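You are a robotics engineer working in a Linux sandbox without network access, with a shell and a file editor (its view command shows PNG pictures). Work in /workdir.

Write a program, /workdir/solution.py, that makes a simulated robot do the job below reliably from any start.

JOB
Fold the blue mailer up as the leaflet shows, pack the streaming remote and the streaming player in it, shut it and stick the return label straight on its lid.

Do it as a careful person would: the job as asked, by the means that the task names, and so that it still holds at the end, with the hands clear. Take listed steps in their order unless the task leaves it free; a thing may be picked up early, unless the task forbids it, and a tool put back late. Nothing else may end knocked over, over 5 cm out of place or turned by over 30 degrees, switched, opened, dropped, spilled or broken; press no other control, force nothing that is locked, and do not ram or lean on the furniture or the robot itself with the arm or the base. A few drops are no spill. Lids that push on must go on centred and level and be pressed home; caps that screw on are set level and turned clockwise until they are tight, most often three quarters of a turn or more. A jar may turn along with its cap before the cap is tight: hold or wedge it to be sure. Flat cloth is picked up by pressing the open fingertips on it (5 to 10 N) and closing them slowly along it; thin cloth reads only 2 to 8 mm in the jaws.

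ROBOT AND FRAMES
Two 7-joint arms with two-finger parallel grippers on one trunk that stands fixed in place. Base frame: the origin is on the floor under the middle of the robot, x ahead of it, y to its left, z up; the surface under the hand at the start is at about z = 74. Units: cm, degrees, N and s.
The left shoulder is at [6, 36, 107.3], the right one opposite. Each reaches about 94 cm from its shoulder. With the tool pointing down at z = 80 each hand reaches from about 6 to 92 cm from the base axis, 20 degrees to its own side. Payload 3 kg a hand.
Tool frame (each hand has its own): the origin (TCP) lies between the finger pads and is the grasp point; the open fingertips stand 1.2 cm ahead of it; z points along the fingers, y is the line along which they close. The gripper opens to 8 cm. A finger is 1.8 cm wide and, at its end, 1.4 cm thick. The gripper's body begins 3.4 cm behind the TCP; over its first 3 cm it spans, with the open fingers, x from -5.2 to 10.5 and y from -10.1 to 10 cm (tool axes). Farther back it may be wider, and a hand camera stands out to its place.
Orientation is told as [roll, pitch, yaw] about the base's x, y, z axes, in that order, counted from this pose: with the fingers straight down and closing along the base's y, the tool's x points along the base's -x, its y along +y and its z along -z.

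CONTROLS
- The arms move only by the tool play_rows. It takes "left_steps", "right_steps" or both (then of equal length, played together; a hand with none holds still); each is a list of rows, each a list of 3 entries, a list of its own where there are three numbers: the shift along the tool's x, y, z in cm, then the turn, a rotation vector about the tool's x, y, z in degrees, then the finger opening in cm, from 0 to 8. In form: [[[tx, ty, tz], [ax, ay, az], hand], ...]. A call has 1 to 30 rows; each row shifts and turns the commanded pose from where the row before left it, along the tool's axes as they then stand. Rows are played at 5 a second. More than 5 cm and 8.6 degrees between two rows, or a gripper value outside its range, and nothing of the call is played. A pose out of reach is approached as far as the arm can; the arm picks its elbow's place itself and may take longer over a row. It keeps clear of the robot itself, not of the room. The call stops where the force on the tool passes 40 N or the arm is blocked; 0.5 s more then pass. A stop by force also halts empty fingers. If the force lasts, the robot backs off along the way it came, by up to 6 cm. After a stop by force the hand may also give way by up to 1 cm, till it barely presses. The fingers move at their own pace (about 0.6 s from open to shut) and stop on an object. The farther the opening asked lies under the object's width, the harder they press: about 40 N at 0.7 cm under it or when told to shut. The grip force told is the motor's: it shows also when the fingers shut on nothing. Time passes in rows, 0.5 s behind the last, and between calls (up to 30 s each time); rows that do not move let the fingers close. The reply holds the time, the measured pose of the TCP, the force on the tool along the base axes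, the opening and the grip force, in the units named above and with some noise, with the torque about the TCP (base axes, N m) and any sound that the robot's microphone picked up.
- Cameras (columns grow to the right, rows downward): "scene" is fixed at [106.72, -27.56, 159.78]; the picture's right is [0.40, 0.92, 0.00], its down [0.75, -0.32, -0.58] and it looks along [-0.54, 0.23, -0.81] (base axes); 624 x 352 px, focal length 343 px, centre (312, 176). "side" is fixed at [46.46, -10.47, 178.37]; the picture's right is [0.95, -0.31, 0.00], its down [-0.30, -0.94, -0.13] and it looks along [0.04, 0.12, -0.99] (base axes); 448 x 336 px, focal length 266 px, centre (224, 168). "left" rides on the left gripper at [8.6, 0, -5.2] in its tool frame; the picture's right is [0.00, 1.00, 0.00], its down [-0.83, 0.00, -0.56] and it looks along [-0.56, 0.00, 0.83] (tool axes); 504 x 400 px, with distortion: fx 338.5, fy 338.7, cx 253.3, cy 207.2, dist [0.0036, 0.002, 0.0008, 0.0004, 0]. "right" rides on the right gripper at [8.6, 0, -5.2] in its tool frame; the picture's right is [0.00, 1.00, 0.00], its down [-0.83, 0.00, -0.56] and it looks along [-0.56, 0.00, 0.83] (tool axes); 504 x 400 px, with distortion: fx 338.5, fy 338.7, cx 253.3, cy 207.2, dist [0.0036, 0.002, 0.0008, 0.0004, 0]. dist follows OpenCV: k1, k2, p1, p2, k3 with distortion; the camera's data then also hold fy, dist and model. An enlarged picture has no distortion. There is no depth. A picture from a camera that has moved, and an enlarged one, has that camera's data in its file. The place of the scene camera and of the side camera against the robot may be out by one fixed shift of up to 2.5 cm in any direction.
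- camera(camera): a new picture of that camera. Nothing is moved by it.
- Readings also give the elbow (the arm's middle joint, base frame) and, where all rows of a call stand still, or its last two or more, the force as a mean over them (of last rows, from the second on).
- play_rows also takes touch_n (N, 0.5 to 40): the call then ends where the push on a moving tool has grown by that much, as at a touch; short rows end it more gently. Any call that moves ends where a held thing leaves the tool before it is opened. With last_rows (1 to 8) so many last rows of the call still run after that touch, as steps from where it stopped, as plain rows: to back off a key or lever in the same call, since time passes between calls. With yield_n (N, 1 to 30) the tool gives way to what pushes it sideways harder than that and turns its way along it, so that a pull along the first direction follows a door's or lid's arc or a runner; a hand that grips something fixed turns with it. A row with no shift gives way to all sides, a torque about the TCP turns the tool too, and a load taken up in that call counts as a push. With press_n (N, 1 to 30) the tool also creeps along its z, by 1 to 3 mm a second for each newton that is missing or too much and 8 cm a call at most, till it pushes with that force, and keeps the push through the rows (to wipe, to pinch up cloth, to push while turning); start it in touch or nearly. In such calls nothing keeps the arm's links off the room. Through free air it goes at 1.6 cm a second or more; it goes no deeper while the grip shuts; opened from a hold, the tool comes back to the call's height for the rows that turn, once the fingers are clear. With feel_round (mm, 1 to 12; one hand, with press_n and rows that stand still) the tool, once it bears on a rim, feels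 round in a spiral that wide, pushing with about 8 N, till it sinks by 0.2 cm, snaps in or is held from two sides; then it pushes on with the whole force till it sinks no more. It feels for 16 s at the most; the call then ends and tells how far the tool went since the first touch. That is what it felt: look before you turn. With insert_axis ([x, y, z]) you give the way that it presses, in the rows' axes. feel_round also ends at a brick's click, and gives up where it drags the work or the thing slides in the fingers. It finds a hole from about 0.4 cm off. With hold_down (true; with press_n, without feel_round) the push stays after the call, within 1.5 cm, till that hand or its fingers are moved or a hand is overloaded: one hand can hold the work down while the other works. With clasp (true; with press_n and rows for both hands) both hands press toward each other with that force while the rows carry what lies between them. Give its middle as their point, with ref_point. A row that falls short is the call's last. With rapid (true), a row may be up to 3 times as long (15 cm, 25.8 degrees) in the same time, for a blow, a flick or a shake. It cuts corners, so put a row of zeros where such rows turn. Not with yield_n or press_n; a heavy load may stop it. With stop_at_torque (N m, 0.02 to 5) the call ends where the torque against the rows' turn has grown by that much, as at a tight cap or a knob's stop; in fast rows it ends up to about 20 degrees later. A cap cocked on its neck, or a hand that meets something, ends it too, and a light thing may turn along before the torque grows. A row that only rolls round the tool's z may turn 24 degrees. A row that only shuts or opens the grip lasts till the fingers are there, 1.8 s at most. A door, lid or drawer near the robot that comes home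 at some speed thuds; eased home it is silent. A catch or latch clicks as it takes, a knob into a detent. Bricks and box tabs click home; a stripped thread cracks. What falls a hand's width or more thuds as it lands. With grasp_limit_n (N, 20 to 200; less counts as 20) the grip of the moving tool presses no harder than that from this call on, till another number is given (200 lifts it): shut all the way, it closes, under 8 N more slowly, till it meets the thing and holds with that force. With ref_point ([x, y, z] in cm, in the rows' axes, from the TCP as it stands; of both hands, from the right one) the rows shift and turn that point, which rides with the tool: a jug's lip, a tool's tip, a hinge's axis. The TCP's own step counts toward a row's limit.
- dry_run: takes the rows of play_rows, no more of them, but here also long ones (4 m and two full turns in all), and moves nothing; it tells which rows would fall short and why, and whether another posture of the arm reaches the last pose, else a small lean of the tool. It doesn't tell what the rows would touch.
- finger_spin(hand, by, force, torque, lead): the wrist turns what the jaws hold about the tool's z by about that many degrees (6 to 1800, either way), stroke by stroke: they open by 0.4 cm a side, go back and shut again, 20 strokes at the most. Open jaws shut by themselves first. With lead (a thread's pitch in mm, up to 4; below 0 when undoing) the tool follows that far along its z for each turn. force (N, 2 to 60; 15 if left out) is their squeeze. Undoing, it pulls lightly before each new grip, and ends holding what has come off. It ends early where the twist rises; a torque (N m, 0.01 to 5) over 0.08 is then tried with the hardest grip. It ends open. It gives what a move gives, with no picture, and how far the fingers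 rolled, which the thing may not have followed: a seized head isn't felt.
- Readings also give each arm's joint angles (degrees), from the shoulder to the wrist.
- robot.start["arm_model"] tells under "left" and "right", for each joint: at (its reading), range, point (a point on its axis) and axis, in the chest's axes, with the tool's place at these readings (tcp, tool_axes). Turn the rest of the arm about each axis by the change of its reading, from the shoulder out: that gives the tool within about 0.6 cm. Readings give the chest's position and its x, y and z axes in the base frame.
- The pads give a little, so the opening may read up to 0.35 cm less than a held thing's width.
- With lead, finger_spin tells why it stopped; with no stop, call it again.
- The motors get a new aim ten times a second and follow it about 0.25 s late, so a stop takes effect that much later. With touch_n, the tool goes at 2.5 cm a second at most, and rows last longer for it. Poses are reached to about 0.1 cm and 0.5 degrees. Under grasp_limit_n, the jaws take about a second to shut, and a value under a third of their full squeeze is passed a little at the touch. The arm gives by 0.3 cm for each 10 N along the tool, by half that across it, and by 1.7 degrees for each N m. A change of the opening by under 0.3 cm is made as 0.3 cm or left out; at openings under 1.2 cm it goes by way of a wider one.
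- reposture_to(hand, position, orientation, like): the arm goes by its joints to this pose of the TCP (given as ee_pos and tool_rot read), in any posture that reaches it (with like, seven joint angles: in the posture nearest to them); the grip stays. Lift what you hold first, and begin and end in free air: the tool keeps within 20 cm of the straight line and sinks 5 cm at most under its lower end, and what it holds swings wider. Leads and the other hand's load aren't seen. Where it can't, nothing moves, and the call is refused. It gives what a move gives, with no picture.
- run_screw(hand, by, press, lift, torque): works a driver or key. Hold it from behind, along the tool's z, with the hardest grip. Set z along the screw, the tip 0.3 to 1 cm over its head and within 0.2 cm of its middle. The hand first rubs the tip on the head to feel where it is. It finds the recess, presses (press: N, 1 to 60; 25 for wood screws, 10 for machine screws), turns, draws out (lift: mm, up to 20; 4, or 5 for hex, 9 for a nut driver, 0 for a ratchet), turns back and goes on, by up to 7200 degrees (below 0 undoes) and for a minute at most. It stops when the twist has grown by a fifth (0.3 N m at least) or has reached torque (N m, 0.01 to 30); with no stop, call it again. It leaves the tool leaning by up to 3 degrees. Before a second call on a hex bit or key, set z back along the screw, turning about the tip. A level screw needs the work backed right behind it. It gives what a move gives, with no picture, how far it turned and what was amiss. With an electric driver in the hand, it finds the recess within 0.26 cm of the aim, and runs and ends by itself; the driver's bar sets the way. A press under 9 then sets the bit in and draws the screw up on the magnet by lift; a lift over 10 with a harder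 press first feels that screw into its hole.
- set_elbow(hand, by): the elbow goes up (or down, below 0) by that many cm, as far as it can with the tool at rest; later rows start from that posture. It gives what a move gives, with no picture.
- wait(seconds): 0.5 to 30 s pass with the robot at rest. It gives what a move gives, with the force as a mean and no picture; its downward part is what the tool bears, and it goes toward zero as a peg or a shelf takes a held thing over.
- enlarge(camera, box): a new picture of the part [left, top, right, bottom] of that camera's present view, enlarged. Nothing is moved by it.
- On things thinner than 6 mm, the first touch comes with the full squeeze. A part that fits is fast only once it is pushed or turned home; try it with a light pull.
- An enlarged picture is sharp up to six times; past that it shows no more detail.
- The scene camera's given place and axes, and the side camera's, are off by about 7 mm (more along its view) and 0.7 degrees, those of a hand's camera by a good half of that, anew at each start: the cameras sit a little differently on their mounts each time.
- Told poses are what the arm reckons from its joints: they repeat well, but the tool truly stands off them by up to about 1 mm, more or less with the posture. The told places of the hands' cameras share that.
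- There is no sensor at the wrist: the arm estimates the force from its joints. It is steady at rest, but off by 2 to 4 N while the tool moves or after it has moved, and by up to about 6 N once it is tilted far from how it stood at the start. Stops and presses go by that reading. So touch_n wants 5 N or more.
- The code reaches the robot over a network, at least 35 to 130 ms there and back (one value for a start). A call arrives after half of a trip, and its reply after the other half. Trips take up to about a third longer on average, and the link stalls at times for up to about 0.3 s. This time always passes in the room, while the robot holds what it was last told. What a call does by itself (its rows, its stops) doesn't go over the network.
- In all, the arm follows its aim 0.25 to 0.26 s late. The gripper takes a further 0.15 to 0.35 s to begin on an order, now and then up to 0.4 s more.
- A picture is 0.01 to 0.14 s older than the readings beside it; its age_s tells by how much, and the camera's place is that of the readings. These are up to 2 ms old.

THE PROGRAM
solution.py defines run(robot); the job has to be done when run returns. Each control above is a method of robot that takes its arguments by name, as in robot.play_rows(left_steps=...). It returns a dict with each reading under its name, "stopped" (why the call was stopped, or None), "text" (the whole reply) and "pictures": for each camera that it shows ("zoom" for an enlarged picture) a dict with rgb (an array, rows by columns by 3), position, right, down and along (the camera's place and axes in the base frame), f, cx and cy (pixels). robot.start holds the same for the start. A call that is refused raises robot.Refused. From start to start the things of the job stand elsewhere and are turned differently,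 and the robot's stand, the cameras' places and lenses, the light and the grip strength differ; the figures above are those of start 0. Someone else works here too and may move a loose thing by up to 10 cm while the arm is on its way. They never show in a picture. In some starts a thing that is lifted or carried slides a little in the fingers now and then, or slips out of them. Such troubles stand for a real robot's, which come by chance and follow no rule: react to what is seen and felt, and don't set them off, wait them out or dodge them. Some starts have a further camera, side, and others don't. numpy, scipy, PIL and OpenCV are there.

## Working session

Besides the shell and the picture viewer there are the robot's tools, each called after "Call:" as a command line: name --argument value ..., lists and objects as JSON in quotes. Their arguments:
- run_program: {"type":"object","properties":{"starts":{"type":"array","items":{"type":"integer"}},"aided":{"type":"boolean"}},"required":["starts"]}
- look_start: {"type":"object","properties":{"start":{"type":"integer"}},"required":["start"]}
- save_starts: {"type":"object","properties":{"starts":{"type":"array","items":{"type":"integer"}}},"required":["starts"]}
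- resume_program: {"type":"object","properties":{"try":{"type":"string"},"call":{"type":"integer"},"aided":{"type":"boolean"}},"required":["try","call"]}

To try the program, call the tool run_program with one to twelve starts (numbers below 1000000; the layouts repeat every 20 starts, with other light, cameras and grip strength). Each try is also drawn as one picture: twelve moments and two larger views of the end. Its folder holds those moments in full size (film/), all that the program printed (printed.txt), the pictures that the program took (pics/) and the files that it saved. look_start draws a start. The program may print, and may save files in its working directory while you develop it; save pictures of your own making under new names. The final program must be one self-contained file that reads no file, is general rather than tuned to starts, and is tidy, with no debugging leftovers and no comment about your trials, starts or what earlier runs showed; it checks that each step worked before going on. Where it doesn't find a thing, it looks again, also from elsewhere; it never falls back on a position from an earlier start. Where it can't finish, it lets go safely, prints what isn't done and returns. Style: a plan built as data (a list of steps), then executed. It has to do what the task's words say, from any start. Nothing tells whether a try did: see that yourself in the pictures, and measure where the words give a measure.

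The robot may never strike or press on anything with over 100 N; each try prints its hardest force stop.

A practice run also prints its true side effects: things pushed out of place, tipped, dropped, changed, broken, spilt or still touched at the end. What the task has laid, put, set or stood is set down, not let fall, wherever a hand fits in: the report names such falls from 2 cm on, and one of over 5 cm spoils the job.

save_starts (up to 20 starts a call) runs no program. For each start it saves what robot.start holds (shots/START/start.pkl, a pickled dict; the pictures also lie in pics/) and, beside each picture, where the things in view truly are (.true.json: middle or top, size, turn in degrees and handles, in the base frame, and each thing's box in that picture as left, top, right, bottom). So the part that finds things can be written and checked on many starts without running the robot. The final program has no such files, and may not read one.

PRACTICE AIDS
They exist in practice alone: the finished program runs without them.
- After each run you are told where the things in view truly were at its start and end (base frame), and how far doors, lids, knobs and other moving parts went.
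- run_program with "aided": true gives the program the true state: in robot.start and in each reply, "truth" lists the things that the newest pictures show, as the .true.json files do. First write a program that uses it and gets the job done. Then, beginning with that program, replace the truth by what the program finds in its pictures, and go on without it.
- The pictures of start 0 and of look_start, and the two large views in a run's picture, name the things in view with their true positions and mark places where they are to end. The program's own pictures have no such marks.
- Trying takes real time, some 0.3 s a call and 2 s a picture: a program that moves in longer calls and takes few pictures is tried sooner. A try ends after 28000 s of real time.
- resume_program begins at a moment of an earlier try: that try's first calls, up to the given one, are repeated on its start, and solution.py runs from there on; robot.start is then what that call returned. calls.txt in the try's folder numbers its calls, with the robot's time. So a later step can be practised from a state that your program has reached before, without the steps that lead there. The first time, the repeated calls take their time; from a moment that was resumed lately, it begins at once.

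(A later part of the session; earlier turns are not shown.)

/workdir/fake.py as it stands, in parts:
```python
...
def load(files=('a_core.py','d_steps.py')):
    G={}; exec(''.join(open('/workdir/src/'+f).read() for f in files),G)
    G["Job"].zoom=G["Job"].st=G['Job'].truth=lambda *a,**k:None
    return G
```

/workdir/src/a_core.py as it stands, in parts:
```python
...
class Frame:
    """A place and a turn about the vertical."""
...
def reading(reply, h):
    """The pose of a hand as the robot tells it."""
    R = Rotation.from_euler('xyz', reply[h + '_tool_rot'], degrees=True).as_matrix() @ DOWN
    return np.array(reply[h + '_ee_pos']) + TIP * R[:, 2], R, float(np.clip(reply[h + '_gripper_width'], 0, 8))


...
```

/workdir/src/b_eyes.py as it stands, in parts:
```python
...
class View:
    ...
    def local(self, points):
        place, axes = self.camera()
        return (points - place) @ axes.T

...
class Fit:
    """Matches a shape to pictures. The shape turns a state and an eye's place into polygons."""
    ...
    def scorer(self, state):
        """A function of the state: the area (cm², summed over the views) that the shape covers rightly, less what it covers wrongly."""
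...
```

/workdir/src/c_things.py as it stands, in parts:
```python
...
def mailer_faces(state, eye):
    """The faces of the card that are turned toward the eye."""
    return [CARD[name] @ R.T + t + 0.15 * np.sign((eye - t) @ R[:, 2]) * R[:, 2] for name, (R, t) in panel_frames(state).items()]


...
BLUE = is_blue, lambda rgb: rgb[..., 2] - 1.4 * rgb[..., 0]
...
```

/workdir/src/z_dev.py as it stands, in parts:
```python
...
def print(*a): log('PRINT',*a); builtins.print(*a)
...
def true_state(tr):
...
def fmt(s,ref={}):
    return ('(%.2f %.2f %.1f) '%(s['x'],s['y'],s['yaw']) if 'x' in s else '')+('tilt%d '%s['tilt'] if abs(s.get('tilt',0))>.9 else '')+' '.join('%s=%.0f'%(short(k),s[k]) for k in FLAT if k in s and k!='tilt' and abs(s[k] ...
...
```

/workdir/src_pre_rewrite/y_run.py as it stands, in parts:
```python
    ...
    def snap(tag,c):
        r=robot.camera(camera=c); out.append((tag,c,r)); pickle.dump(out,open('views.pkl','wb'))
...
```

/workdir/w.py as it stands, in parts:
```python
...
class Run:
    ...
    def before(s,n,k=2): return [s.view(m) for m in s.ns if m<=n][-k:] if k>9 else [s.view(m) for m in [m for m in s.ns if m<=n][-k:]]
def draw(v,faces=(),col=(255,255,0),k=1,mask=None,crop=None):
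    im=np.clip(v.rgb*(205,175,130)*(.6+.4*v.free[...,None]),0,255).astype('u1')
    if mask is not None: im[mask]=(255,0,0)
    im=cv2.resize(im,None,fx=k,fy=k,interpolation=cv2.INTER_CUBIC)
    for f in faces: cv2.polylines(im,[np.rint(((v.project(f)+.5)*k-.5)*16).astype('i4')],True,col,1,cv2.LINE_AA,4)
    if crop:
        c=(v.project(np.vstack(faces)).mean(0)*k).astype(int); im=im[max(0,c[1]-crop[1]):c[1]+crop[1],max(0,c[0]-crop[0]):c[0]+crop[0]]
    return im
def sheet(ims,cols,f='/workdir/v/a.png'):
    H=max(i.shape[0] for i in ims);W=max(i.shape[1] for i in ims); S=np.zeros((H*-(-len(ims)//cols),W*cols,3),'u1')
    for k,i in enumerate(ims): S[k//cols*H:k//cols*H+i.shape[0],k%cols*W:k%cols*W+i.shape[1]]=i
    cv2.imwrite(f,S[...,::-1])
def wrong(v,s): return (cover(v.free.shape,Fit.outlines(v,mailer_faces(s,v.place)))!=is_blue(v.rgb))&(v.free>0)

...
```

```bash
cd /workdir && cat > lab.py <<'E'
import pickle,sys
from w import *
for r in sys.argv[1:]:
    R=Run(r); C=pickle.load(open(R.d+'/calls.pkl','rb')); n0=R.snap[21]['n']; n1=R.snap[22]['n'] if 22 in R.snap else n0+30; print(r); last=None
    for n in range(n0,n1):
        if n in C and 'truth' in C[n][2]:
            s,A=true_state(C[n][2]['truth']); l=A.get('return label')
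            if l and 'x' in s:
                B=Frame((s['x'],s['y'],74),s['yaw']); p=B.local(l['centre']); tip=B.local(reading(C[n][2],'right')[0])
                if abs(tip[1]+2)<8 or abs(p[1]+2)<8 and last is not None and abs(p-last).max()>.3: print('  ',n,'label',p.round(1),round(l['yaw']+90-s['yaw']),'tilt',l['tilt'],'tip',tip.round(1),C[n][2]['right_gripper_width'],C[n][2]['right_contact_force'])
                last=p
E
python3 lab.py 095_start35 095_start24 095_start25 095_start31 095_start33 095_start39
```

```text
095_start35
   548 label [ 1.  -2.1 15.1] 1 tilt 50 tip [-0.6 -2.2 17.1] 0.05 [-2.5, -2.6, -0.1]
   549 label [ 0.9 -2.  15.1] 1 tilt 50 tip [-0.7 -2.1 17.1] 0.05 [-3.3, -1.8, -0.6]
   550 label [ 1.2 -2.   9.3] 1 tilt 47 tip [-0.6 -2.1 11.2] 0.05 [-2.2, -1.8, -1.4]
   551 label [ 0.2 -2.   7.5] 1 tilt 12 tip [-2.5 -2.1  7.7] 0.05 [-3.2, -1.3, 1.2]
   552 label [ 0.4 -2.   7.5] 2 tilt 18 tip [-1.9 -2.1  8.3] 1.85 [-3.8, -1.4, -0.8]
   553 label [-3.6 -2.   7.5] 2 tilt 19 tip [-5.9 -2.1  8.3] 1.85 [-4.7, -1.0, 0.1]
   554 label [-9.8 -2.  12.1] 1 tilt 50 tip [-10.9  -2.1  14.7] 1.85 [-3.1, -1.7, -1.5]
095_start24
   558 label [ 1.3 -1.7 14.9] 0 tilt 48 tip [-0.7 -1.9 17.1] 0.03 [0.8, 0.3, -1.7]
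   559 label [ 1.4 -1.8 14.8] -1 tilt 49 tip [-0.6 -2.  17.1] 0.03 [0.9, 0.9, -1.6]
   560 label [ 1.5 -1.8  9.3] -1 tilt 46 tip [-0.6 -2.  11.3] 0.03 [0.5, 1.8, 1.6]
   561 label [ 0.5 -1.9  7.5] -1 tilt 7 tip [-2.5 -2.   7.7] 0.03 [1.8, 0.2, 0.5]
   562 label [ 0.4 -1.9  7.6] -1 tilt 22 tip [-1.9 -2.   8.3] 1.83 [1.2, 1.7, -0.6]
   563 label [ 0.1 -1.9  6.2] -1 tilt 0 tip [-5.8 -2.   8.3] 1.83 [2.2, 0.9, -0.2]
   564 label [ 0.1 -1.9  6.2] -1 tilt 0 tip [-10.8  -2.   14.9] 1.83 [1.8, -0.8, -1.2]
095_start25
   538 label [ 1.2 -2.2 14.7] -1 tilt 50 tip [-0.7 -2.  17.1] 0.03 [2.0, -2.1, -1.5]
   539 label [ 1.3 -2.2 14.7] -1 tilt 50 tip [-0.7 -2.  17.1] 0.03 [0.7, -1.3, -1.7]
   540 label [ 1.5 -2.1  9.2] -1 tilt 45 tip [-0.7 -2.  11.3] 0.03 [1.8, -0.8, -1.5]
   541 label [ 0.5 -2.1  7.4] -1 tilt 5 tip [-2.5 -2.   7.7] 0.03 [4.3, 0.9, -1.4]
   542 label [ 0.4 -2.1  7.4] -1 tilt 15 tip [-2.  -2.   8.4] 1.78 [0.5, -1.5, -2.1]
   543 label [-0.  -2.1  6.1] -1 tilt 1 tip [-5.9 -2.   8.3] 1.78 [1.1, -1.6, -1.4]
   544 label [-0.  -2.1  6.1] -1 tilt 1 tip [-10.9  -2.   14.8] 1.78 [0.6, -0.4, -0.9]
095_start31
   557 label [ 1.2 -2.1 14.8] 1 tilt 50 tip [-0.6 -2.1 17.1] 0.04 [2.3, -2.2, 2.8]
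   558 label [ 1.3 -2.1 14.7] 1 tilt 50 tip [-0.5 -2.  17. ] 0.04 [1.9, -2.5, 2.3]
   559 label [ 1.5 -2.1  9.2] 1 tilt 45 tip [-0.6 -2.1 11.3] 0.04 [-0.1, -0.5, 1.3]
   560 label [ 0.5 -2.1  7.4] 1 tilt 6 tip [-2.4 -2.1  7.7] 0.04 [1.7, -2.6, 2.2]
   561 label [ 0.4 -2.1  7.5] 0 tilt 21 tip [-1.8 -2.1  8.4] 1.76 [0.4, -2.0, 1.1]
   562 label [ 0.1 -2.1  6.1] 0 tilt 2 tip [-5.7 -2.1  8.3] 1.76 [1.5, -1.9, 1.8]
   563 label [ 0.1 -2.1  6.1] 0 tilt 2 tip [-10.7  -2.2  14.7] 1.76 [0.9, -1.7, 1.0]
095_start33
   554 label [ 1.2 -2.1 14.9] -1 tilt 49 tip [-0.7 -2.1 17.1] 0.03 [-1.5, -0.7, 0.5]
   555 label [ 1.1 -2.1 14.8] -1 tilt 50 tip [-0.7 -2.1 17.1] 0.03 [-1.8, -0.4, -0.7]
   556 label [ 1.3 -2.1  9.2] -1 tilt 46 tip [-0.7 -2.1 11.3] 0.03 [-0.7, 1.3, -0.4]
   557 label [ 0.3 -2.3  7.4] -1 tilt 8 tip [-2.5 -2.2  7.7] 0.03 [-0.1, 0.1, 0.8]
   558 label [ 0.1 -2.3  7.5] -1 tilt 21 tip [-2.  -2.2  8.3] 1.83 [-1.4, 0.3, 0.8]
   559 label [-0.2 -2.3  6. ] -1 tilt 2 tip [-5.9 -2.2  8.3] 1.83 [-1.0, 2.6, 0.4]
   560 label [-0.1 -2.3  6.1] -1 tilt 2 tip [-10.9  -2.2  14.8] 1.83 [-0.5, 3.7, -0.2]
095_start39
   540 label [ 1.2 -2.  14.8] 0 tilt 48 tip [-0.8 -2.  17. ] 0.03 [0.0, 1.6, 1.8]
   541 label [ 1.2 -2.  14.9] 0 tilt 50 tip [-0.7 -2.  17.1] 0.03 [-1.1, 2.3, 2.2]
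   542 label [ 1.5 -2.   9.1] 0 tilt 44 tip [-0.7 -2.  11.2] 0.03 [0.2, -0.3, 1.3]
   543 label [ 0.4 -2.   7.4] 0 tilt 4 tip [-2.6 -2.1  7.6] 0.03 [0.4, -2.2, 3.4]
   544 label [ 0.4 -2.1  7.4] 0 tilt 5 tip [-2.  -2.1  8.3] 1.82 [-0.6, 0.7, 2.1]
   545 label [-0.  -2.1  6.3] 0 tilt 2 tip [-6.  -2.1  8.2] 1.82 [0.0, 1.7, 0.7]
   546 label [ 0.  -2.1  6.3] 0 tilt 2 tip [-10.9  -2.2  14.7] 1.82 [-2.7, -0.1, 0.8]
```

```bash
cd /workdir && ./lo 095_start29 10 175 | head -75
```

```text
== 10 roll the right inner wall in and lock it @285 t649 real1250
   [pinch:777 @286] l:[17.5  7.2 19.6] F[ 2 -1  0] g8.00 | (55.11 6.78 1.3) B=58
   [pinch:778 @287] l:[15.1  5.4 16.8] F[ 2 -1  0] g8.00 | (55.10 6.79 1.2) F=86 B=58
   [pinch:779 @288] l:[15.3  5.4 16.7] F[ 2 -1  0] g1.20 | (55.10 6.79 1.2) tilt2 F=86 B=58
   [pinch:780 @289] l:[15.3  5.4 16.7] F[ 2 -2  0] g0.29 | (53.83 6.57 1.9) tilt5 F=86 B=58 lid=3
   [roll_inner:1041 @290] r:[ -1.4 -24.8   8.5] F[ 2 -1  2] g5.21 | (53.91 6.55 1.7) tilt5 B=58 lid=3 RO=42 RFE=81
   [roll_inner:1042 @291] r:[ -1.4 -12.2   9.6] F[ 1 -2  0] g5.19 | (53.61 6.88 1.1) tilt7 F=84 B=59 lid=3 RO=90 RT=9 RI=7 RFE=90 RBE=90
   [roll_inner:1043 @292] r:[-1.5 -7.9  7. ] F[-1 -2  4] g5.21 | (53.43 8.98 -1.9) tilt8 F=83 B=60 lid=3 RO=92 RT=55 RI=10 RFE=101 RBE=98
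   [roll_inner:1045 @293] l:[ 3.   5.6 19.6] F[3 7 6] g0.29 r:[-1.4 -7.4  5.6] F[ 0 -6  7] g4.79 | (52.61 8.06 1.7) tilt3 F=83 B=68 lid=30 tuck=7 RO=92 RT=66 RI=23 RFE=109 RBE
   [roll_inner:1045 @294] l:[ 0.4  5.6 18.8] F[1 7 4] g0.29 r:[-1.5 -7.4  5.3] F[ 0 -3  8] g4.81 | (52.40 7.80 3.1) tilt3 F=83 B=68 lid=41 tuck=8 RO=92 RT=64 RI=32 RFE=111 RBE
   [roll_inner:1046 @295] r:[-1.5 -7.6  3.7] F[0 1 7] g3.46 | (52.40 7.40 3.1) tilt2 F=83 lid=41 tuck=7 RO=89 RT=45 RI=92 RFE=89 RBE=90
   [lock_right:1082 @296] l:[ 5.7  5.3 19.5] F[ 2 -1 -1] g0.29 | (52.60 7.31 2.0) tilt2 F=83 lid=20 tuck=4 RO=88 RT=44 RI=93 RFE=89 RBE=89
   [latch:1056 @297] r:[-1.5 -7.9  2.7] F[ 0  6 12] g3.50 | (52.71 6.83 1.7) tilt1 F=83 lid=20 RO=89 RT=37 RI=108 RFE=89 RBE=89
   [latch:1059 @298] r:[-1.5 -7.9  2.7] F[ 0  7 12] g3.48 | (52.70 6.81 2.0) tilt1 F=83 lid=20 RO=89 RT=35 RI=110 RFE=89 RBE=89
   [latch:1059 @299] r:[-1.5 -8.   2.8] F[-1  7 14] g3.31 | (52.63 6.76 2.4) tilt1 F=83 lid=20 RO=89 RT=34 RI=111 RFE=89 RBE=89
   [latch:1059 @300] r:[-1.5 -8.1  2.9] F[ 0  7 15] g3.15 | (52.61 6.78 2.9) tilt1 F=83 B=68 lid=19 tuck=4 RO=89 RT=34 RI=111 RFE=89 RBE=89
   [latch:1059 @301] r:[-1.5 -8.1  3. ] F[ 1  5 15] g3.10 | (52.60 6.80 3.1) tilt1 F=83 B=68 lid=19 tuck=4 RO=89 RT=33 RI=111 RFE=89 RBE=89
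   [latch:1059 @302] r:[-1.5 -8.2  3.1] F[ 0  0 20] g2.98 | (52.70 6.76 2.5) tilt1 F=83 B=68 lid=20 RO=89 RT=35 RI=110 RFE=89 RBE=89
   [latch:1059 @303] r:[-1.4 -8.1  3.2] F[-2 -1 23] g3.02 | (52.81 6.81 2.3) tilt1 F=83 B=68 lid=20 RO=89 RT=35 RI=110 RFE=89 RBE=89
   [latch:1059 @304] r:[-1.3 -8.   3.2] F[ 0  2 21] g3.06 | (52.80 6.88 2.5) tilt2 F=83 B=68 lid=20 RO=89 RT=34 RI=111 RFE=89 RBE=89
   [latch:1059 @305] r:[-1.4 -8.1  3.2] F[ 0  4 22] g2.96 | (52.70 6.90 3.1) tilt2 F=83 B=68 lid=19 tuck=4 RO=89 RT=33 RI=111 RFE=89 RBE=89
   [latch:1059 @306] r:[-1.3 -8.2  3.2] F[-2  1 24] g2.89 | (52.80 6.86 2.5) tilt1 F=83 B=68 lid=20 RO=89 RT=34 RI=111 RFE=89 RBE=89
   [latch:1059 @307] r:[-1.3 -8.2  3.2] F[-3 -1 25] g2.91 | (52.91 6.88 2.3) tilt1 F=83 B=68 lid=20 RO=89 RT=35 RI=111 RFE=89 RBE=89
   [latch:1059 @308] r:[-1.3 -8.1  3.3] F[ 1  4 25] g2.96 | (52.81 6.93 2.8) tilt2 F=83 B=68 lid=20 RO=89 RT=34 RI=111 RFE=89 RBE=89
   [latch:1059 @309] r:[-1.3 -8.2  3.4] F[ 3  4 22] g2.87 | (52.80 6.90 3.1) tilt2 F=83 B=68 lid=20 RO=89 RT=33 RI=111 RFE=89 RBE=89
   [latch:1059 @310] r:[-1.3 -8.1  3.3] F[ 1  0 23] g2.83 | (52.88 6.91 2.4) tilt1 F=83 B=68 lid=20 RO=89 RT=34 RI=111 RFE=89 RBE=89
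   [latch:1059 @311] r:[-1.3 -8.1  3.3] F[-2 -3 25] g2.89 | (52.91 6.91 2.3) tilt1 F=83 B=68 lid=20 RO=89 RT=35 RI=111 RFE=89 RBE=89
   [latch:1059 @312] r:[-1.3 -8.1  3.4] F[ 1  2 25] g2.94 | (52.90 6.93 2.5) tilt2 F=83 B=68 lid=20 RO=89 RT=33 RI=111 RFE=89 RBE=89
   [latch:1059 @313] r:[-1.3 -8.1  3.4] F[ 2  6 24] g2.87 | (52.81 6.93 2.8) tilt2 F=83 B=68 lid=20 RO=89 RT=33 RI=111 RFE=89 RBE=89
   [latch:1059 @314] r:[-1.3 -8.1  3.4] F[ 2  1 27] g2.79 | (52.81 6.93 2.8) tilt1 F=83 B=68 lid=20 RO=89 RT=34 RI=111 RFE=89 RBE=89
   [latch:1059 @315] r:[-1.3 -8.1  3.4] F[ 1  0 28] g2.87 | (52.91 6.91 2.3) tilt1 F=83 B=68 lid=20 RO=89 RT=35 RI=111 RFE=89 RBE=89
   [latch:1059 @316] r:[-1.3 -8.1  3.4] F[ 1  3 27] g2.91 | (52.90 6.96 2.5) tilt2 F=83 B=68 lid=20 RO=89 RT=34 RI=111 RFE=89 RBE=89
   [latch:1059 @317] r:[-1.3 -8.1  3.3] F[ 3  6 23] g2.87 | (52.81 6.98 2.9) tilt2 F=83 B=68 lid=20 RO=89 RT=33 RI=111 RFE=89 RBE=89
   [latch:1059 @318] r:[-1.3 -8.1  3.4] F[ 0  3 25] g2.83 | (52.90 6.93 2.5) tilt1 F=83 B=68 lid=20 RO=89 RT=34 RI=111 RFE=89 RBE=89
   [latch:1059 @319] r:[-1.3 -8.1  3.3] F[ 0 -1 24] g2.89 | (52.91 6.91 2.3) tilt1 F=83 B=68 lid=20 RO=89 RT=35 RI=111 RFE=89 RBE=89
   [latch:1059 @320] r:[-1.3 -8.   3.3] F[ 0  4 25] g2.94 | (52.90 6.96 2.5) tilt2 F=83 B=68 lid=20 RO=89 RT=34 RI=111 RFE=89 RBE=89
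   [latch:1059 @321] r:[-1.3 -8.1  3.4] F[ 2  6 23] g2.87 | (52.81 6.98 2.9) tilt2 F=83 B=68 lid=20 RO=89 RT=33 RI=111 RFE=89 RBE=89
   [latch:1059 @322] r:[-1.3 -8.1  3.4] F[ 1  2 25] g2.85 | (52.90 6.93 2.5) tilt1 F=83 B=68 lid=20 RO=89 RT=34 RI=111 RFE=89 RBE=89
   [latch:1059 @323] r:[-1.2 -8.1  3.3] F[ 2 -1 26] g2.87 | (52.91 6.91 2.3) tilt1 F=83 B=68 lid=20 RO=89 RT=35 RI=111 RFE=89 RBE=89
   [latch:1059 @324] r:[-1.2 -8.   3.4] F[ 3  2 27] g2.94 | (52.90 6.98 2.5) tilt2 F=83 B=68 lid=20 RO=89 RT=34 RI=111 RFE=89 RBE=89
   [latch:1059 @325] r:[-1.3 -8.1  3.4] F[ 4  4 24] g2.87 | (52.81 6.98 2.9) tilt2 F=83 B=68 lid=20 RO=89 RT=33 RI=111 RFE=89 RBE=89
   [latch:1059 @326] r:[-1.3 -8.1  3.4] F[ 1  3 28] g2.83 | (52.90 6.96 2.5) tilt1 F=83 B=68 lid=20 RO=89 RT=34 RI=111 RFE=89 RBE=89
PRINT roll the right inner wall in and lock it: the tabs have not clicked home
   [let_go:1392 @327] l:[ 5.6  7.5 24. ] F[1 0 0] g2.79 | (52.91 6.91 2.3) F=83 B=68 lid=21 RO=89 RT=33 RI=112 RFE=89 RBE=89
   [let_go:1392 @328] r:[-2.3 -8.9  7. ] F[1 0 0] g5.38 | (52.41 6.81 1.1) F=83 B=68 lid=20 RO=53 RT=36 RI=67 RFE=81
   [park:200 @329] l:[ 5.6  7.5 27.9] F[ 2  0 -1] g2.79 | (52.41 6.81 1.1) F=83 B=68 lid=20 RO=52 RT=36 RI=67 RFE=81
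   [park:200 @332] r:[-2.1 -8.7 26.4] F[1 0 0] g5.38 | (52.41 6.81 1.1) F=83 B=68 lid=20 RO=52 RT=36 RI=67 RFE=81
  look@344 m0 (52.32 6.80 1.6) F=83 B=66 lid=23 LFE=70 RO=52 RT=47 RI=56 RFE=98 RBE=86 | err (-0.08 -0.00 0.6) RT+11 
== 10 roll the right inner wall in and lock it @344 t781 real1504
   [pinch:777 @345] l:[-6.5  3.1  8.4] F[ 1 -1  0] g5.00 | (52.40 6.80 1.2) F=83 B=68 lid=20 RO=52 RI=67 RFE=81
   [pinch:778 @346] l:[-5.8  3.1  3.9] F[ 0 -1  0] g5.00 | (52.40 6.80 1.2) F=83 B=68 lid=20 RO=52 RI=67 RFE=81
   [pinch:779 @347] l:[-5.8  3.2  3.9] F[ 1 -1  0] g1.20 | (52.40 6.80 1.2) F=83 B=68 lid=20 RO=52 RI=67 RFE=81
   [pinch:780 @348] l:[-5.8  3.2  3.9] F[ 1 -1  0] g0.29 | (52.38 6.84 1.5) F=83 B=68 lid=20 RO=52 RI=66 RFE=81
   [pinch_front:796 @349] l:[-5.8  3.2  4. ] F[ 1 -1  0] g0.29 | (52.40 6.84 1.3) F=83 B=68 lid=20 RO=50 RI=66 RFE=80
   [slide:845 @350] l:[-3.1  3.1  3.9] F[ 2  0 -1] g0.29 | (55.10 6.68 -0.0) F=83 lid=20 RO=49 RI=66 RFE=80
   [unpinch:786 @351] l:[-5.9  3.1  3.9] F[ 2  0 -1] g5.00 | (55.10 6.68 -0.0) F=83 lid=20 RO=49 RI=66 RFE=80
   [unpinch:787 @352] l:[-6.5  3.1  8.9] F[ 1 -1 -2] g5.00 | (55.11 6.69 0.0) F=83 lid=20 RI=66 RFE=80
   [park:200 @353] l:[-6.5  3.1 27.8] F[ 2  0 -1] g5.00 | (55.11 6.70 0.0) F=83 lid=20 RT=36 RI=66 RFE=80
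  look@357 m0 (55.00 6.80 0.5) F=83 lid=23 LFE=70 RO=50 RT=41 RI=51 RFE=97 | err (-0.10 0.10 0.5) LFE-4 RT+6 
   [pinch:777 @358] l:[ 8.4  7.1 22.6] F[ 1  1 -1] g8.00 | (55.11 6.69 0.0) F=83 lid=20 RI=66
   [pinch:778 @359] l:[ 8.2  5.4 19. ] F[1 0 0] g8.00 | (55.11 6.69 0.0) F=83 lid=20 RI=66
   [pinch:779 @360] l:[ 8.3  5.4 18.9] F[ 1  1 -1] g1.20 | (55.11 6.69 0.0) F=83 lid=20 RI=66
   [pinch:780 @361] l:[ 8.3  5.4 18.9] F[ 1  1 -1] g0.29 | (55.20 6.64 0.6) F=83 lid=20 RI=66
   [roll_inner:1041 @362] r:[ -1.4 -25.    8.3] F[2 0 1] g5.17 | (55.40 6.62 0.7) B=68 lid=20 RO=49 RT=36 RI=66 RFE=80
   [roll_inner:1042 @363] r:[ -1.4 -12.1   9.5] F[ 0 -2  1] g5.17 | (55.41 6.58 0.6) F=83 B=68 lid=21 RO=49 RT=36 RI=66 RFE=80
   [roll_inner:1043 @364] r:[-1.3 -8.2  7.5] F[-2 -7 18] g5.15 | (55.51 6.68 0.6) F=83 B=68 lid=21 RO=50 RT=55 RI=60 RFE=80
  STOP@365 roll_inner:1045 stopped in row 19 (right hand): the force on the tool passed its limit at 40 N (the readings are from after th
   [roll_inner:1045 @365] l:[ 0.7  5.5 19.1] F[3 3 1] g0.29 r:[-1.1 -8.3  6.7] F[-1 -3  4] g4.65 | (54.96 8.28 3.5) tilt5 F=82 B=75 lid=40 RO=41 RT=46 RI=71 RBE=70
  STOP@366 roll_inner:1045 stopped in row 8 (right hand): the force on the tool passed its limit at 43 N (the readings are from after the
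   [roll_inner:1045 @366] l:[ 0.5  5.6 19. ] F[5 2 0] g0.29 r:[-1.1 -8.2  6.7] F[-2 -1  7] g4.64 | (55.10 8.30 3.1) tilt4 F=82 B=79 lid=37 RO=41 RT=48 RI=70 RBE=73
  STOP@367 roll_inner:1045 stopped in row 7 (right hand): the force on the tool passed its limit at 43 N (the readings are from after the
   [roll_inner:1045 @367] l:[ 0.4  5.7 19.1] F[4 2 2] g0.29 r:[-1.1 -8.2  6.6] F[ 0 -2  7] g4.65 | (55.10 8.40 3.1) tilt4 F=82 B=80 lid=35 RO=40 RT=52 RI=67 RBE=74
PRINT roll the right inner wall in and lock it: stopped in row 7 (right hand): the force on the tool passed its limit at 43 N (the readings are from after the stop); the comma
   [let_go:1392 @368] l:[-1.7  7.7 23. ] F[ 2  1 -1] g2.79 | (54.05 8.86 8.2) F=82 B=74 lid=22 RT=45 RI=74 RBE=73
   [let_go:1392 @369] r:[ -1.8 -10.2  11. ] F[1 0 0] g7.14 | (54.04 8.84 7.9) F=82 B=74 lid=22 RO=41 RT=37 RI=66 RBE=73
```

```bash
cd /workdir && for s in 29 24 25 31 33 35 39; do echo "--$s"; awk '/^== 10/{exit} /look@/{l=$0} END{print l}' runs/095_start$s/log.txt | cut -c1-150; ./lo 095_start$s 10 400 | grep -E "pinch:780|roll_inner:104[2356]|lock_right:1082" | head -7 | sed -E 's/^ *\[([a-z_]+):[0-9]+ @[0-9]+\]/\1/; s/ RFE.*//; s/[lr]:\[[^]]*\] //g; s/ g[0-9.]+//g' | cut -c1-130; ./lo 095_start$s 10 400 | grep -c "latch:"; done
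```

```text
--29
  look@285 m17/18/18/18 (54.92 6.96 1.3) B=56 tuck=-10 LT=5 LFE=69 RO=48 RT=-7 RFE=84 RBE=92 | err (-0.18 0.16 0.3) tuck-11 LT+5 LFE-5 
pinch F[ 2 -2  0] | (53.83 6.57 1.9) tilt5 F=86 B=58 lid=3
roll_inner F[ 1 -2  0] | (53.61 6.88 1.1) tilt7 F=84 B=59 lid=3 RO=90 RT=9 RI=7
roll_inner F[-1 -2  4] | (53.43 8.98 -1.9) tilt8 F=83 B=60 lid=3 RO=92 RT=55 RI=10
roll_inner F[3 7 6] F[ 0 -6  7] | (52.61 8.06 1.7) tilt3 F=83 B=68 lid=30 tuck=7 RO=92 RT=66 RI=23
roll_inner F[1 7 4] F[ 0 -3  8] | (52.40 7.80 3.1) tilt3 F=83 B=68 lid=41 tuck=8 RO=92 RT=64 RI=32
roll_inner F[0 1 7] | (52.40 7.40 3.1) tilt2 F=83 lid=41 tuck=7 RO=89 RT=45 RI=92
lock_right F[ 2 -1 -1] | (52.60 7.31 2.0) tilt2 F=83 lid=20 tuck=4 RO=88 RT=44 RI=93
30
--24
  look@266 m0 (54.78 8.83 1.0) B=56 LFE=70 RO=42 RBE=90 | err (-0.12 0.03 -0.0) LFE-6 
pinch F[0 2 1] | (54.80 8.79 1.2) F=86 B=58
roll_inner F[ 1 -2 -2] | (54.71 8.88 0.6) tilt2 F=83 B=59 RO=90 RT=5 RI=4
roll_inner F[ 0 -1  1] | (54.71 9.21 -0.0) F=83 B=58 RO=92 RT=51 RI=11
roll_inner F[2 4 1] F[-1  1  3] | (54.40 8.91 2.0) F=83 B=91 lid=17 tuck=8 RO=90 RT=84 RI=11
roll_inner F[ 0 -1  3] | (54.51 8.83 1.7) F=84 B=91 lid=17 tuck=7 RO=90 RT=92 RI=40
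lock_right F[-1  2 -1] | (54.61 8.88 1.1) F=85 B=85 RO=90 RT=94 RI=40
8
--25
  look@272 m0 (55.13 13.31 0.6) B=60 LT=5 LFE=69 RO=40 RI=7 RBE=90 | err (-0.07 0.03 -0.1) LT+5 LFE-6 
pinch F[ 0  1 -1] | (55.20 13.27 0.6) 
roll_inner F[ 2 -1 -2] | (55.11 13.41 -0.0) tilt1 F=84 RO=90 RT=5 RI=4
roll_inner F[ 2 -1  1] | (55.21 13.61 -0.0) F=83 RO=92 RT=50 RI=12
roll_inner F[2 2 1] F[ 0 -2  0] | (55.20 13.43 1.4) tilt1 F=83 B=91 lid=18 tuck=7 RO=90 RT=85 RI=10
roll_inner F[ 0 -1  2] | (55.21 13.36 0.6) tilt1 F=84 B=91 lid=18 tuck=6 RO=90 RT=93 RI=37
lock_right F[-1  2 -2] | (55.21 13.43 0.6) F=85 B=85 RO=90 RT=96 RI=38
10
--31
  look@305 m0 (55.22 5.03 0.0) F=86 B=59 tuck=-6 LFE=72 RO=44 RI=-6 | err (0.02 0.03 0.0) tuck-7 RI-7 
pinch F[0 0 0] | (54.90 4.87 0.6) tilt2 F=85 B=60 lid=3
roll_inner F[ 0 -2  0] | (54.61 5.08 -0.0) tilt3 F=82 lid=3 RO=90 RT=6 RI=5
roll_inner F[-1 -1 -1] | (54.61 5.83 -1.4) tilt1 F=81 B=59 lid=3 RO=92 RT=50 RI=11
roll_inner F[3 1 7] F[-2 -2  2] | (54.31 5.06 0.6) F=82 B=90 lid=14 tuck=11 RO=90 RT=82 RI=14
roll_inner F[-1 -2  4] | (54.40 5.11 0.8) F=83 B=91 lid=15 tuck=10 RO=90 RT=87 RI=47
lock_right F[2 0 0] | (54.51 5.08 -0.0) F=84 B=84 lid=4 RO=90 RT=89 RI=46
8
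--33
  look@288 m0 (55.27 11.00 0.3) B=55 lid=12 LFE=71 LBE=89 RO=40 RBE=91 | err (0.07 0.11 0.3) LFE-4 
pinch F[1 0 3] | (55.29 10.89 0.3) B=57
roll_inner F[0 0 2] | (55.22 11.06 -0.3) tilt2 F=84 B=58 RO=90 RT=5 RI=4
roll_inner F[-2  0  5] | (55.20 11.23 -0.6) F=84 B=57 RO=91 RT=53 RI=12
roll_inner F[3 2 2] F[-3 -1  2] | (55.00 11.01 0.8) F=84 B=90 lid=19 tuck=7 RO=90 RT=84 RI=11
  STOP@297 roll_inner:1046 stopped in row 11 (right hand): the held thing left the tool; the commanded pose is now the measured on
roll_inner F[1 2 2] | (55.11 10.98 0.6) F=84 B=90 lid=19 tuck=6 RO=90 RT=93 RI=38
roll_inner F[2 1 3] | (55.10 11.03 0.2) F=85 B=91 lid=19 tuck=6 RO=90 RT=95 RI=38
8
--35
  look@282 m7/7/7/7 (54.96 16.30 0.4) B=59 tuck=-6 LFE=70 RO=43 RT=-9 RI=7 RFE=85 RBE=90 | err (-0.04 0.13 -0.2) tuck-7 LFE-6 
pinch F[-1  1  2] | (54.50 16.07 0.6) tilt1 F=86 B=60 lid=4
roll_inner F[-1  1  1] | (54.21 16.28 -0.0) tilt3 F=84 lid=4 RO=90 RT=6 RI=5
roll_inner F[-6 -2  4] | (54.11 17.26 -1.4) tilt2 F=83 B=60 lid=4 RO=92 RT=52 RI=10
roll_inner F[0 3 5] F[-4 -1  2] | (53.70 16.26 1.4) F=83 B=89 lid=15 tuck=11 RO=90 RT=85 RI=10
  STOP@291 roll_inner:1046 stopped in row 12 (right hand): the held thing left the tool; the commanded pose is now the measured on
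roll_inner F[-6  0  2] | (53.91 16.31 1.1) F=85 B=90 lid=15 tuck=10 RO=90 RT=94 RI=37
roll_inner F[-7 -1  5] | (53.91 16.31 1.1) F=85 B=90 lid=15 tuck=10 RO=90 RT=94 RI=36
8
--39
  look@275 m0 (54.67 8.88 -0.0) B=55 LFE=71 RO=45 RFE=82 RBE=92 | err (-0.23 0.08 -0.0) LFE-4 
pinch F[ 1 -1  2] | (54.91 8.79 0.0) B=57 RBE=89
roll_inner F[-1 -2 -1] | (54.80 8.93 -0.6) tilt2 F=84 B=59 RO=90 RT=5 RI=4
roll_inner F[-1 -1  2] | (55.00 9.08 -1.2) F=83 B=58 RO=92 RT=51 RI=12
roll_inner F[2 2 5] F[-2 -1  2] | (54.90 8.91 0.8) tilt1 F=83 B=91 lid=18 tuck=6 RO=90 RT=85 RI=11
roll_inner F[-2 -3  3] | (54.81 8.88 0.6) tilt1 F=84 B=91 lid=18 tuck=6 RO=90 RT=93 RI=44
lock_right F[-1 -2  0] | (54.82 8.91 0.3) F=85 B=85 RO=90 RT=94 RI=39
8
```

```bash
cd /workdir && python3 - <<'E'
from w import *
ims=[]
for r,n in (('095_start29',285),('095_start35',282)):
    R=Run(r); C=pickle.load(open(R.d+'/calls.pkl','rb'))
    b,sh,ch,T,k,e,lk=C['look',n]
    print(fmt(e),'|',fmt(T))
    for v in R.before(n,2):
        ims.append(draw(v,mailer_faces(e,v.place),mask=wrong(v,e)))
sheet(ims,2)
E
grep -h "look@" runs/095_start*/log.txt | grep -E "m[0-9/]*([7-9]|[0-9][0-9])" | wc -l; for s in 24 25 29 31 33 35 39; do echo $s $(grep "look@" runs/095_start$s/log.txt | sed -E 's/.*look@[0-9]+ m([0-9]+).*/\1/'); done
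```

```text
(54.92 6.96 1.3) F=88 B=56 lid=7 tuck=-10 LT=5 LFE=69 LBE=88 RO=48 RT=-7 RFE=84 RBE=92 | (55.10 6.80 1.0) lid=5 LFE=74 LBE=87
(54.96 16.30 0.4) F=88 B=59 lid=7 tuck=-6 LFE=70 LBE=86 RO=43 RT=-9 RI=7 RFE=85 RBE=90 | (55.00 16.17 0.6) F=86 B=60 lid=5 LFE=76 LBE=85
9
24 0 0 0 0 0 0 0 0 0 0 0 0 0 0 0 0 0 0 0 0 0 1 0 0 0 0 0 0 1 0 0 0 0 0 0 0
25 0 0 0 0 0 0 0 0 0 0 0 0 0 2 10 9 0 0 0 0 0 0 0 0 0 0 0 0 0 0 0 0 0 0 0 0
29 0 0 0 0 0 0 0 0 0 0 0 0 0 0 0 0 0 0 0 0 0 17 0 0 0 0 0 0
31 0 0 0 0 0 0 0 0 0 0 0 0 0 0 0 0 0 0 7 1 0 0 0 0 0 0 0 0 7 0 0 0 0 2 0 0 0 0 0
33 0 0 0 0 0 0 0 0 0 0 0 0 0 0 0 0 0 0 0 0 0 0 0 0 0 0 0 0 0 0 0 0 0 0 0 0 0
35 0 0 0 0 0 0 0 0 0 0 0 0 0 0 0 0 0 0 0 7 7 0 0 0 0 0 0 2 0 0 0 0 0 0 0 0 8 0
39 0 0 0 0 0 0 0 0 0 0 0 0 0 1 7 3 0 0 0 0 0 0 0 0 0 0 0 0 1 0 3 0 0 0 0 0
```

View /workdir/v/a.png

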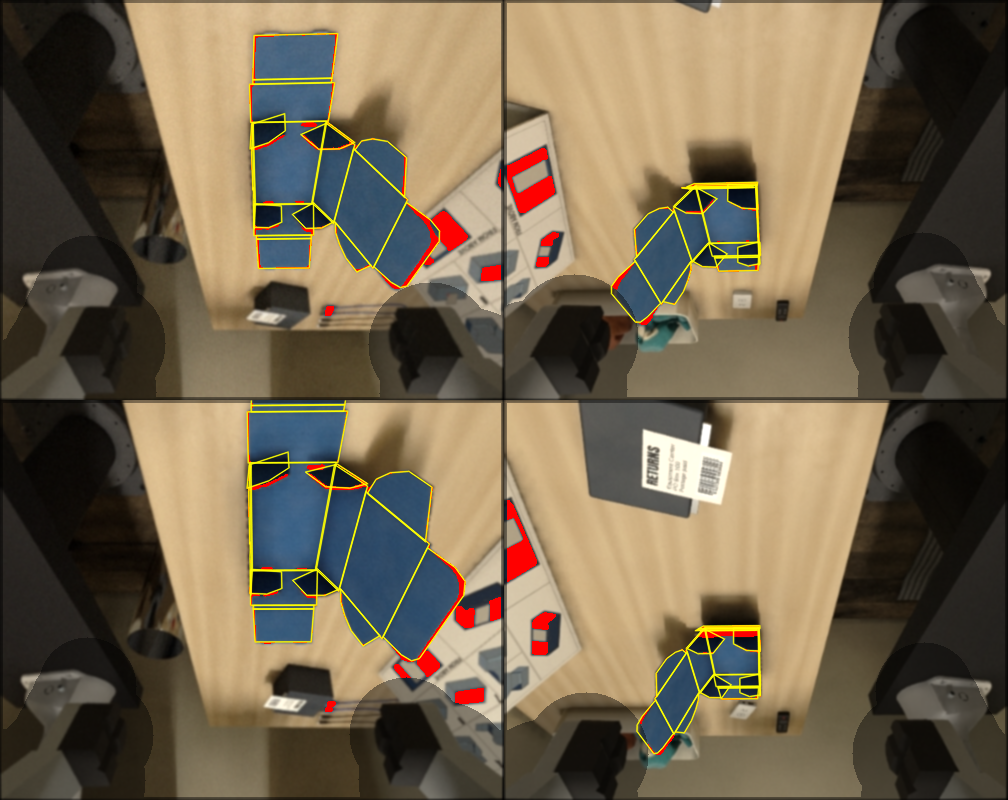

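```bash
cd /workdir && for s in 25 39; do awk '/^== /{on=($2==6)} on' runs/095_start$s/log.txt | cut -c1-170; done; for s in 24 25 31 33 35 39; do grep -h "STOP" runs/095_start$s/log.txt | sed "s/^/$s/" | cut -c1-130; done; awk '/^== /{on=($2==16)} on' runs/095_start24/loud.txt | cut -c1-150 | head -24; python3 - <<'E'
from w import *
ims=[]
for r in ('095_start25','095_start39'):
    R=Run(r); C=pickle.load(open(R.d+'/calls.pkl','rb')); n=min(k[1] for k in C if isinstance(k,tuple) and k[1]>R.snap[6]['n'] and 'front' in C[k][2])
    b,sh,ch,T,k,e,lk=C['look',n]; fit=Fit(mailer_faces,R.before(n,2),*BLUE); sc=fit.scorer(e)
    print(fmt(b),'|',fmt(e),'|',fmt(T)); print([(a,round(sc({**e,'front':a}))) for a in range(60,160,10)]); print([(a,round(sc({**e,**{k:T[k] for k in T if k[0]=='front ear'},'front':a}))) for a in range(60,160,10)])
    for v in R.before(n,2): ims.append(draw(v,mailer_faces(e,v.place)))
sheet(ims,2)
E
```

```text
== 6 crease the front wall @140 t304 real447
  look@153 m2 (55.19 0.00 -0.0) F=60 B=67 | err (-0.01 0.00 -0.0) 
  STOP@160 crease_front:952 stopped in row 16 (right hand): the force on the tool changed by as much as was asked; the commanded pose now 
  STOP@161 crease_front:952 stopped in row 8 (right hand): the force on the tool changed by as much as was asked; the commanded pose now l
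  look@172 m10/10/10/10 (55.72 0.06 1.3) F=139 B=67 LFE=-2 RFE=-3 | err (0.02 -0.04 0.3) LFE+14 RFE+14 
PRINT crease the front wall: the crease front stands at 139 degrees
  look@182 m9/9/14/14 (55.68 0.12 1.4) F=88 B=67 tuck=-4 LFE=-17 RFE=-17 | err (-0.02 0.02 0.4) tuck-5 
== 6 crease the front wall @143 t299 real441
  look@156 m1 (55.14 0.22 -0.3) F=60 B=63 | err (-0.06 0.02 -0.3) 
  STOP@163 crease_front:952 stopped in row 16 (right hand): the force on the tool changed by as much as was asked; the commanded pose now 
  STOP@164 crease_front:952 stopped in row 8 (right hand): the force on the tool changed by as much as was asked; the commanded pose now l
  look@175 m7/7/7/7 (55.68 0.23 1.2) F=138 B=64 LFE=-3 RFE=-3 | err (-0.12 0.03 0.2) LFE+13 RFE+14 
PRINT crease the front wall: the crease front stands at 138 degrees
  look@185 m3 (55.67 0.26 1.1) F=87 B=63 LFE=-17 RFE=-17 | err (-0.13 0.06 0.1) 
24  STOP@164 crease_front:952 stopped in row 16 (right hand): the force on the tool changed by as much as was asked; the commanded
24  STOP@165 crease_front:952 stopped in row 9 (right hand): the force on the tool changed by as much as was asked; the commanded 
24  STOP@436 carry:1212 stopped in row 7 (left hand): the held thing left the tool; the commanded pose is now the measured one
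25  STOP@160 crease_front:952 stopped in row 16 (right hand): the force on the tool changed by as much as was asked; the commanded
25  STOP@161 crease_front:952 stopped in row 8 (right hand): the force on the tool changed by as much as was asked; the commanded 
25  STOP@285 latch:1059 stopped in row 5 (right hand): the held thing left the tool; the commanded pose is now the measured one
25  STOP@348 latch:1059 stopped in row 2 (right hand): the force on the tool passed its limit at 40 N (the readings are from after
31  STOP@189 crease_front:952 stopped in row 15 (right hand): the force on the tool changed by as much as was asked; the commanded
31  STOP@190 crease_front:952 stopped in row 7 (right hand): the force on the tool passed its limit at 41 N (the readings are from
31  STOP@262 fold_back_ear:980 stopped in row 8 (right hand): the force on the tool passed its limit at 40 N (the readings are fro
33  STOP@186 crease_front:952 stopped in row 16 (right hand): the force on the tool changed by as much as was asked; the commanded
33  STOP@187 crease_front:952 stopped in row 8 (right hand): the force on the tool changed by as much as was asked; the commanded 
33  STOP@297 roll_inner:1046 stopped in row 11 (right hand): the held thing left the tool; the commanded pose is now the measured 
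33  STOP@364 latch:1059 stopped in row 2 (right hand): the force on the tool passed its limit at 40 N (the readings are from after
35  STOP@124 draw_floor:904 stopped in row 2 (left hand): the force on the tool passed its limit at 40 N (the readings are from af
35  STOP@180 crease_front:952 stopped in row 16 (right hand): the force on the tool changed by as much as was asked; the commanded
35  STOP@181 crease_front:952 stopped in row 8 (right hand): the force on the tool changed by as much as was asked; the commanded 
35  STOP@291 roll_inner:1046 stopped in row 12 (right hand): the held thing left the tool; the commanded pose is now the measured 
35  STOP@355 roll_inner:1046 stopped in row 11 (left hand): the held thing left the tool; the commanded pose is now the measured o
39  STOP@163 crease_front:952 stopped in row 16 (right hand): the force on the tool changed by as much as was asked; the commanded
39  STOP@164 crease_front:952 stopped in row 8 (right hand): the force on the tool changed by as much as was asked; the commanded 
39  STOP@348 latch:1056 stopped in row 10 (left hand): the held thing left the tool; the commanded pose is now the measured one
== 16 pack the remote @428 t1002 real1895
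   [hover:1193 @429] l:[-7.4 45.8 15. ] F[ 0  1 -1] g7.95 | (55.10 2.80 0.0) LT=94 LI=86 RT=87
  find@430 the remote ([47.29, 48.19, 74.0], -89.3) true [47.5, 48.4, 74.8] -90.0 tilt 0
   [pick:1203 @431] l:[-7.3 45.5  3.1] F[1 2 0] g6.15 | (55.10 2.80 0.0) LT=94 LI=86 RT=87
   [pick:1204 @432] l:[-7.3 45.4  0.6] F[1 1 0] g6.15 | (55.10 2.80 0.0) LT=94 LI=86 RT=87
   [pick:1205 @433] l:[-7.3 45.5  0.6] F[ 2  1 -1] g3.94 | (55.10 2.80 0.0) LT=94 LI=86 RT=87
   [pick:1206 @434] l:[-7.3 45.5  0.6] F[ 2  1 -1] g3.54 | (55.10 2.80 0.0) LT=94 LI=86 RT=87
   [carry:1212 @435] l:[-7.3 45.5  2.5] F[ 1  1 -1] g3.54 | (55.10 2.80 0.0) LT=94 LI=86 RT=87
  STOP@436 carry:1212 stopped in row 7 (left hand): the held thing left the tool; the commanded pose is now the measured one
   [carry:1212 @436] l:[-7.5 36.1  2.5] F[0 3 0] g2.35 | (55.10 2.77 0.6) LT=94 LI=86
   [carry:1212 @437] l:[-7.6 21.1  2.5] F[0 2 0] g2.35 | (55.10 2.77 0.6) LT=94 LI=86 RI=92
PRINT pack the remote: the remote is not in the fingers
   [let_go:1392 @438] l:[-7.6 21.2  7.5] F[ 1  2 -1] g4.84 | (55.10 2.77 0.6) LT=94 LI=86
   [park:200 @439] l:[-7.7 21.  23.6] F[ 1  1 -1] g4.84 | (55.10 2.77 0.6) LT=94 LI=86
  look@451 m0 (55.14 2.81 0.6)  | err (0.04 0.01 0.6) LT-14 LI+14 RT-7 
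== 16 pack the remote @451 t1043 real1935
   [view_from:667 @452] l:[ 1.4  0.  20.1] F[0 2 0] g7.95 | (55.11 2.77 0.5) LT=94 LI=86 RT=87 RI=92
  find@453 the remote None true [47.3, 43.0, 74.8] -90.0 tilt 0
   [view_from:667 @454] l:[ 1.5  0.1 28. ] F[0 2 0] g7.95 | (55.11 2.77 0.5) LT=94 LI=86 RT=87 RI=92
  find@456 the remote ([47.18, 42.86, 74.0], -89.4) true [47.3, 43.0, 74.8] -90.0 tilt 0
   [hover:1193 @457] l:[-7.6 40.2 15.1] F[1 3 0] g7.95 | (55.11 2.78 0.7) LT=94 LI=86
  find@458 the remote ([47.08, 43.17, 74.0], -89.1) true [47.3, 43.0, 74.8] -90.0 tilt 0
   [pick:1203 @459] l:[-7.7 40.5  3.1] F[0 2 0] g6.15 | (55.10 2.77 0.6) LT=94 LI=86
   [pick:1204 @460] l:[-7.6 40.5  0.6] F[0 1 1] g6.15 | (55.10 2.77 0.6) LT=94 LI=86
(55.19 0.00 -0.0) F=60 B=67 lid=6 | (55.72 0.06 1.3) F=139 B=67 lid=6 | (55.70 0.10 1.0) LFE=-17 RFE=-17
[(60, 1101), (70, 1143), (80, 1177), (90, 1178), (100, 1179), (110, 1177), (120, 1179), (130, 1183), (140, 1187), (150, 1185)]
[(60, 1090), (70, 1128), (80, 1169), (90, 1186), (100, 1174), (110, 1174), (120, 1177), (130, 1181), (140, 1186), (150, 1184)]
(55.14 0.22 -0.3) F=60 B=63 lid=8 | (55.68 0.23 1.2) F=138 B=64 lid=7 | (55.80 0.20 1.0) LFE=-17 RFE=-17
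[(60, 1155), (70, 1196), (80, 1230), (90, 1233), (100, 1232), (110, 1232), (120, 1235), (130, 1240), (140, 1243), (150, 1240)]
[(60, 1145), (70, 1181), (80, 1221), (90, 1238), (100, 1227), (110, 1230), (120, 1233), (130, 1238), (140, 1242), (150, 1240)]
```

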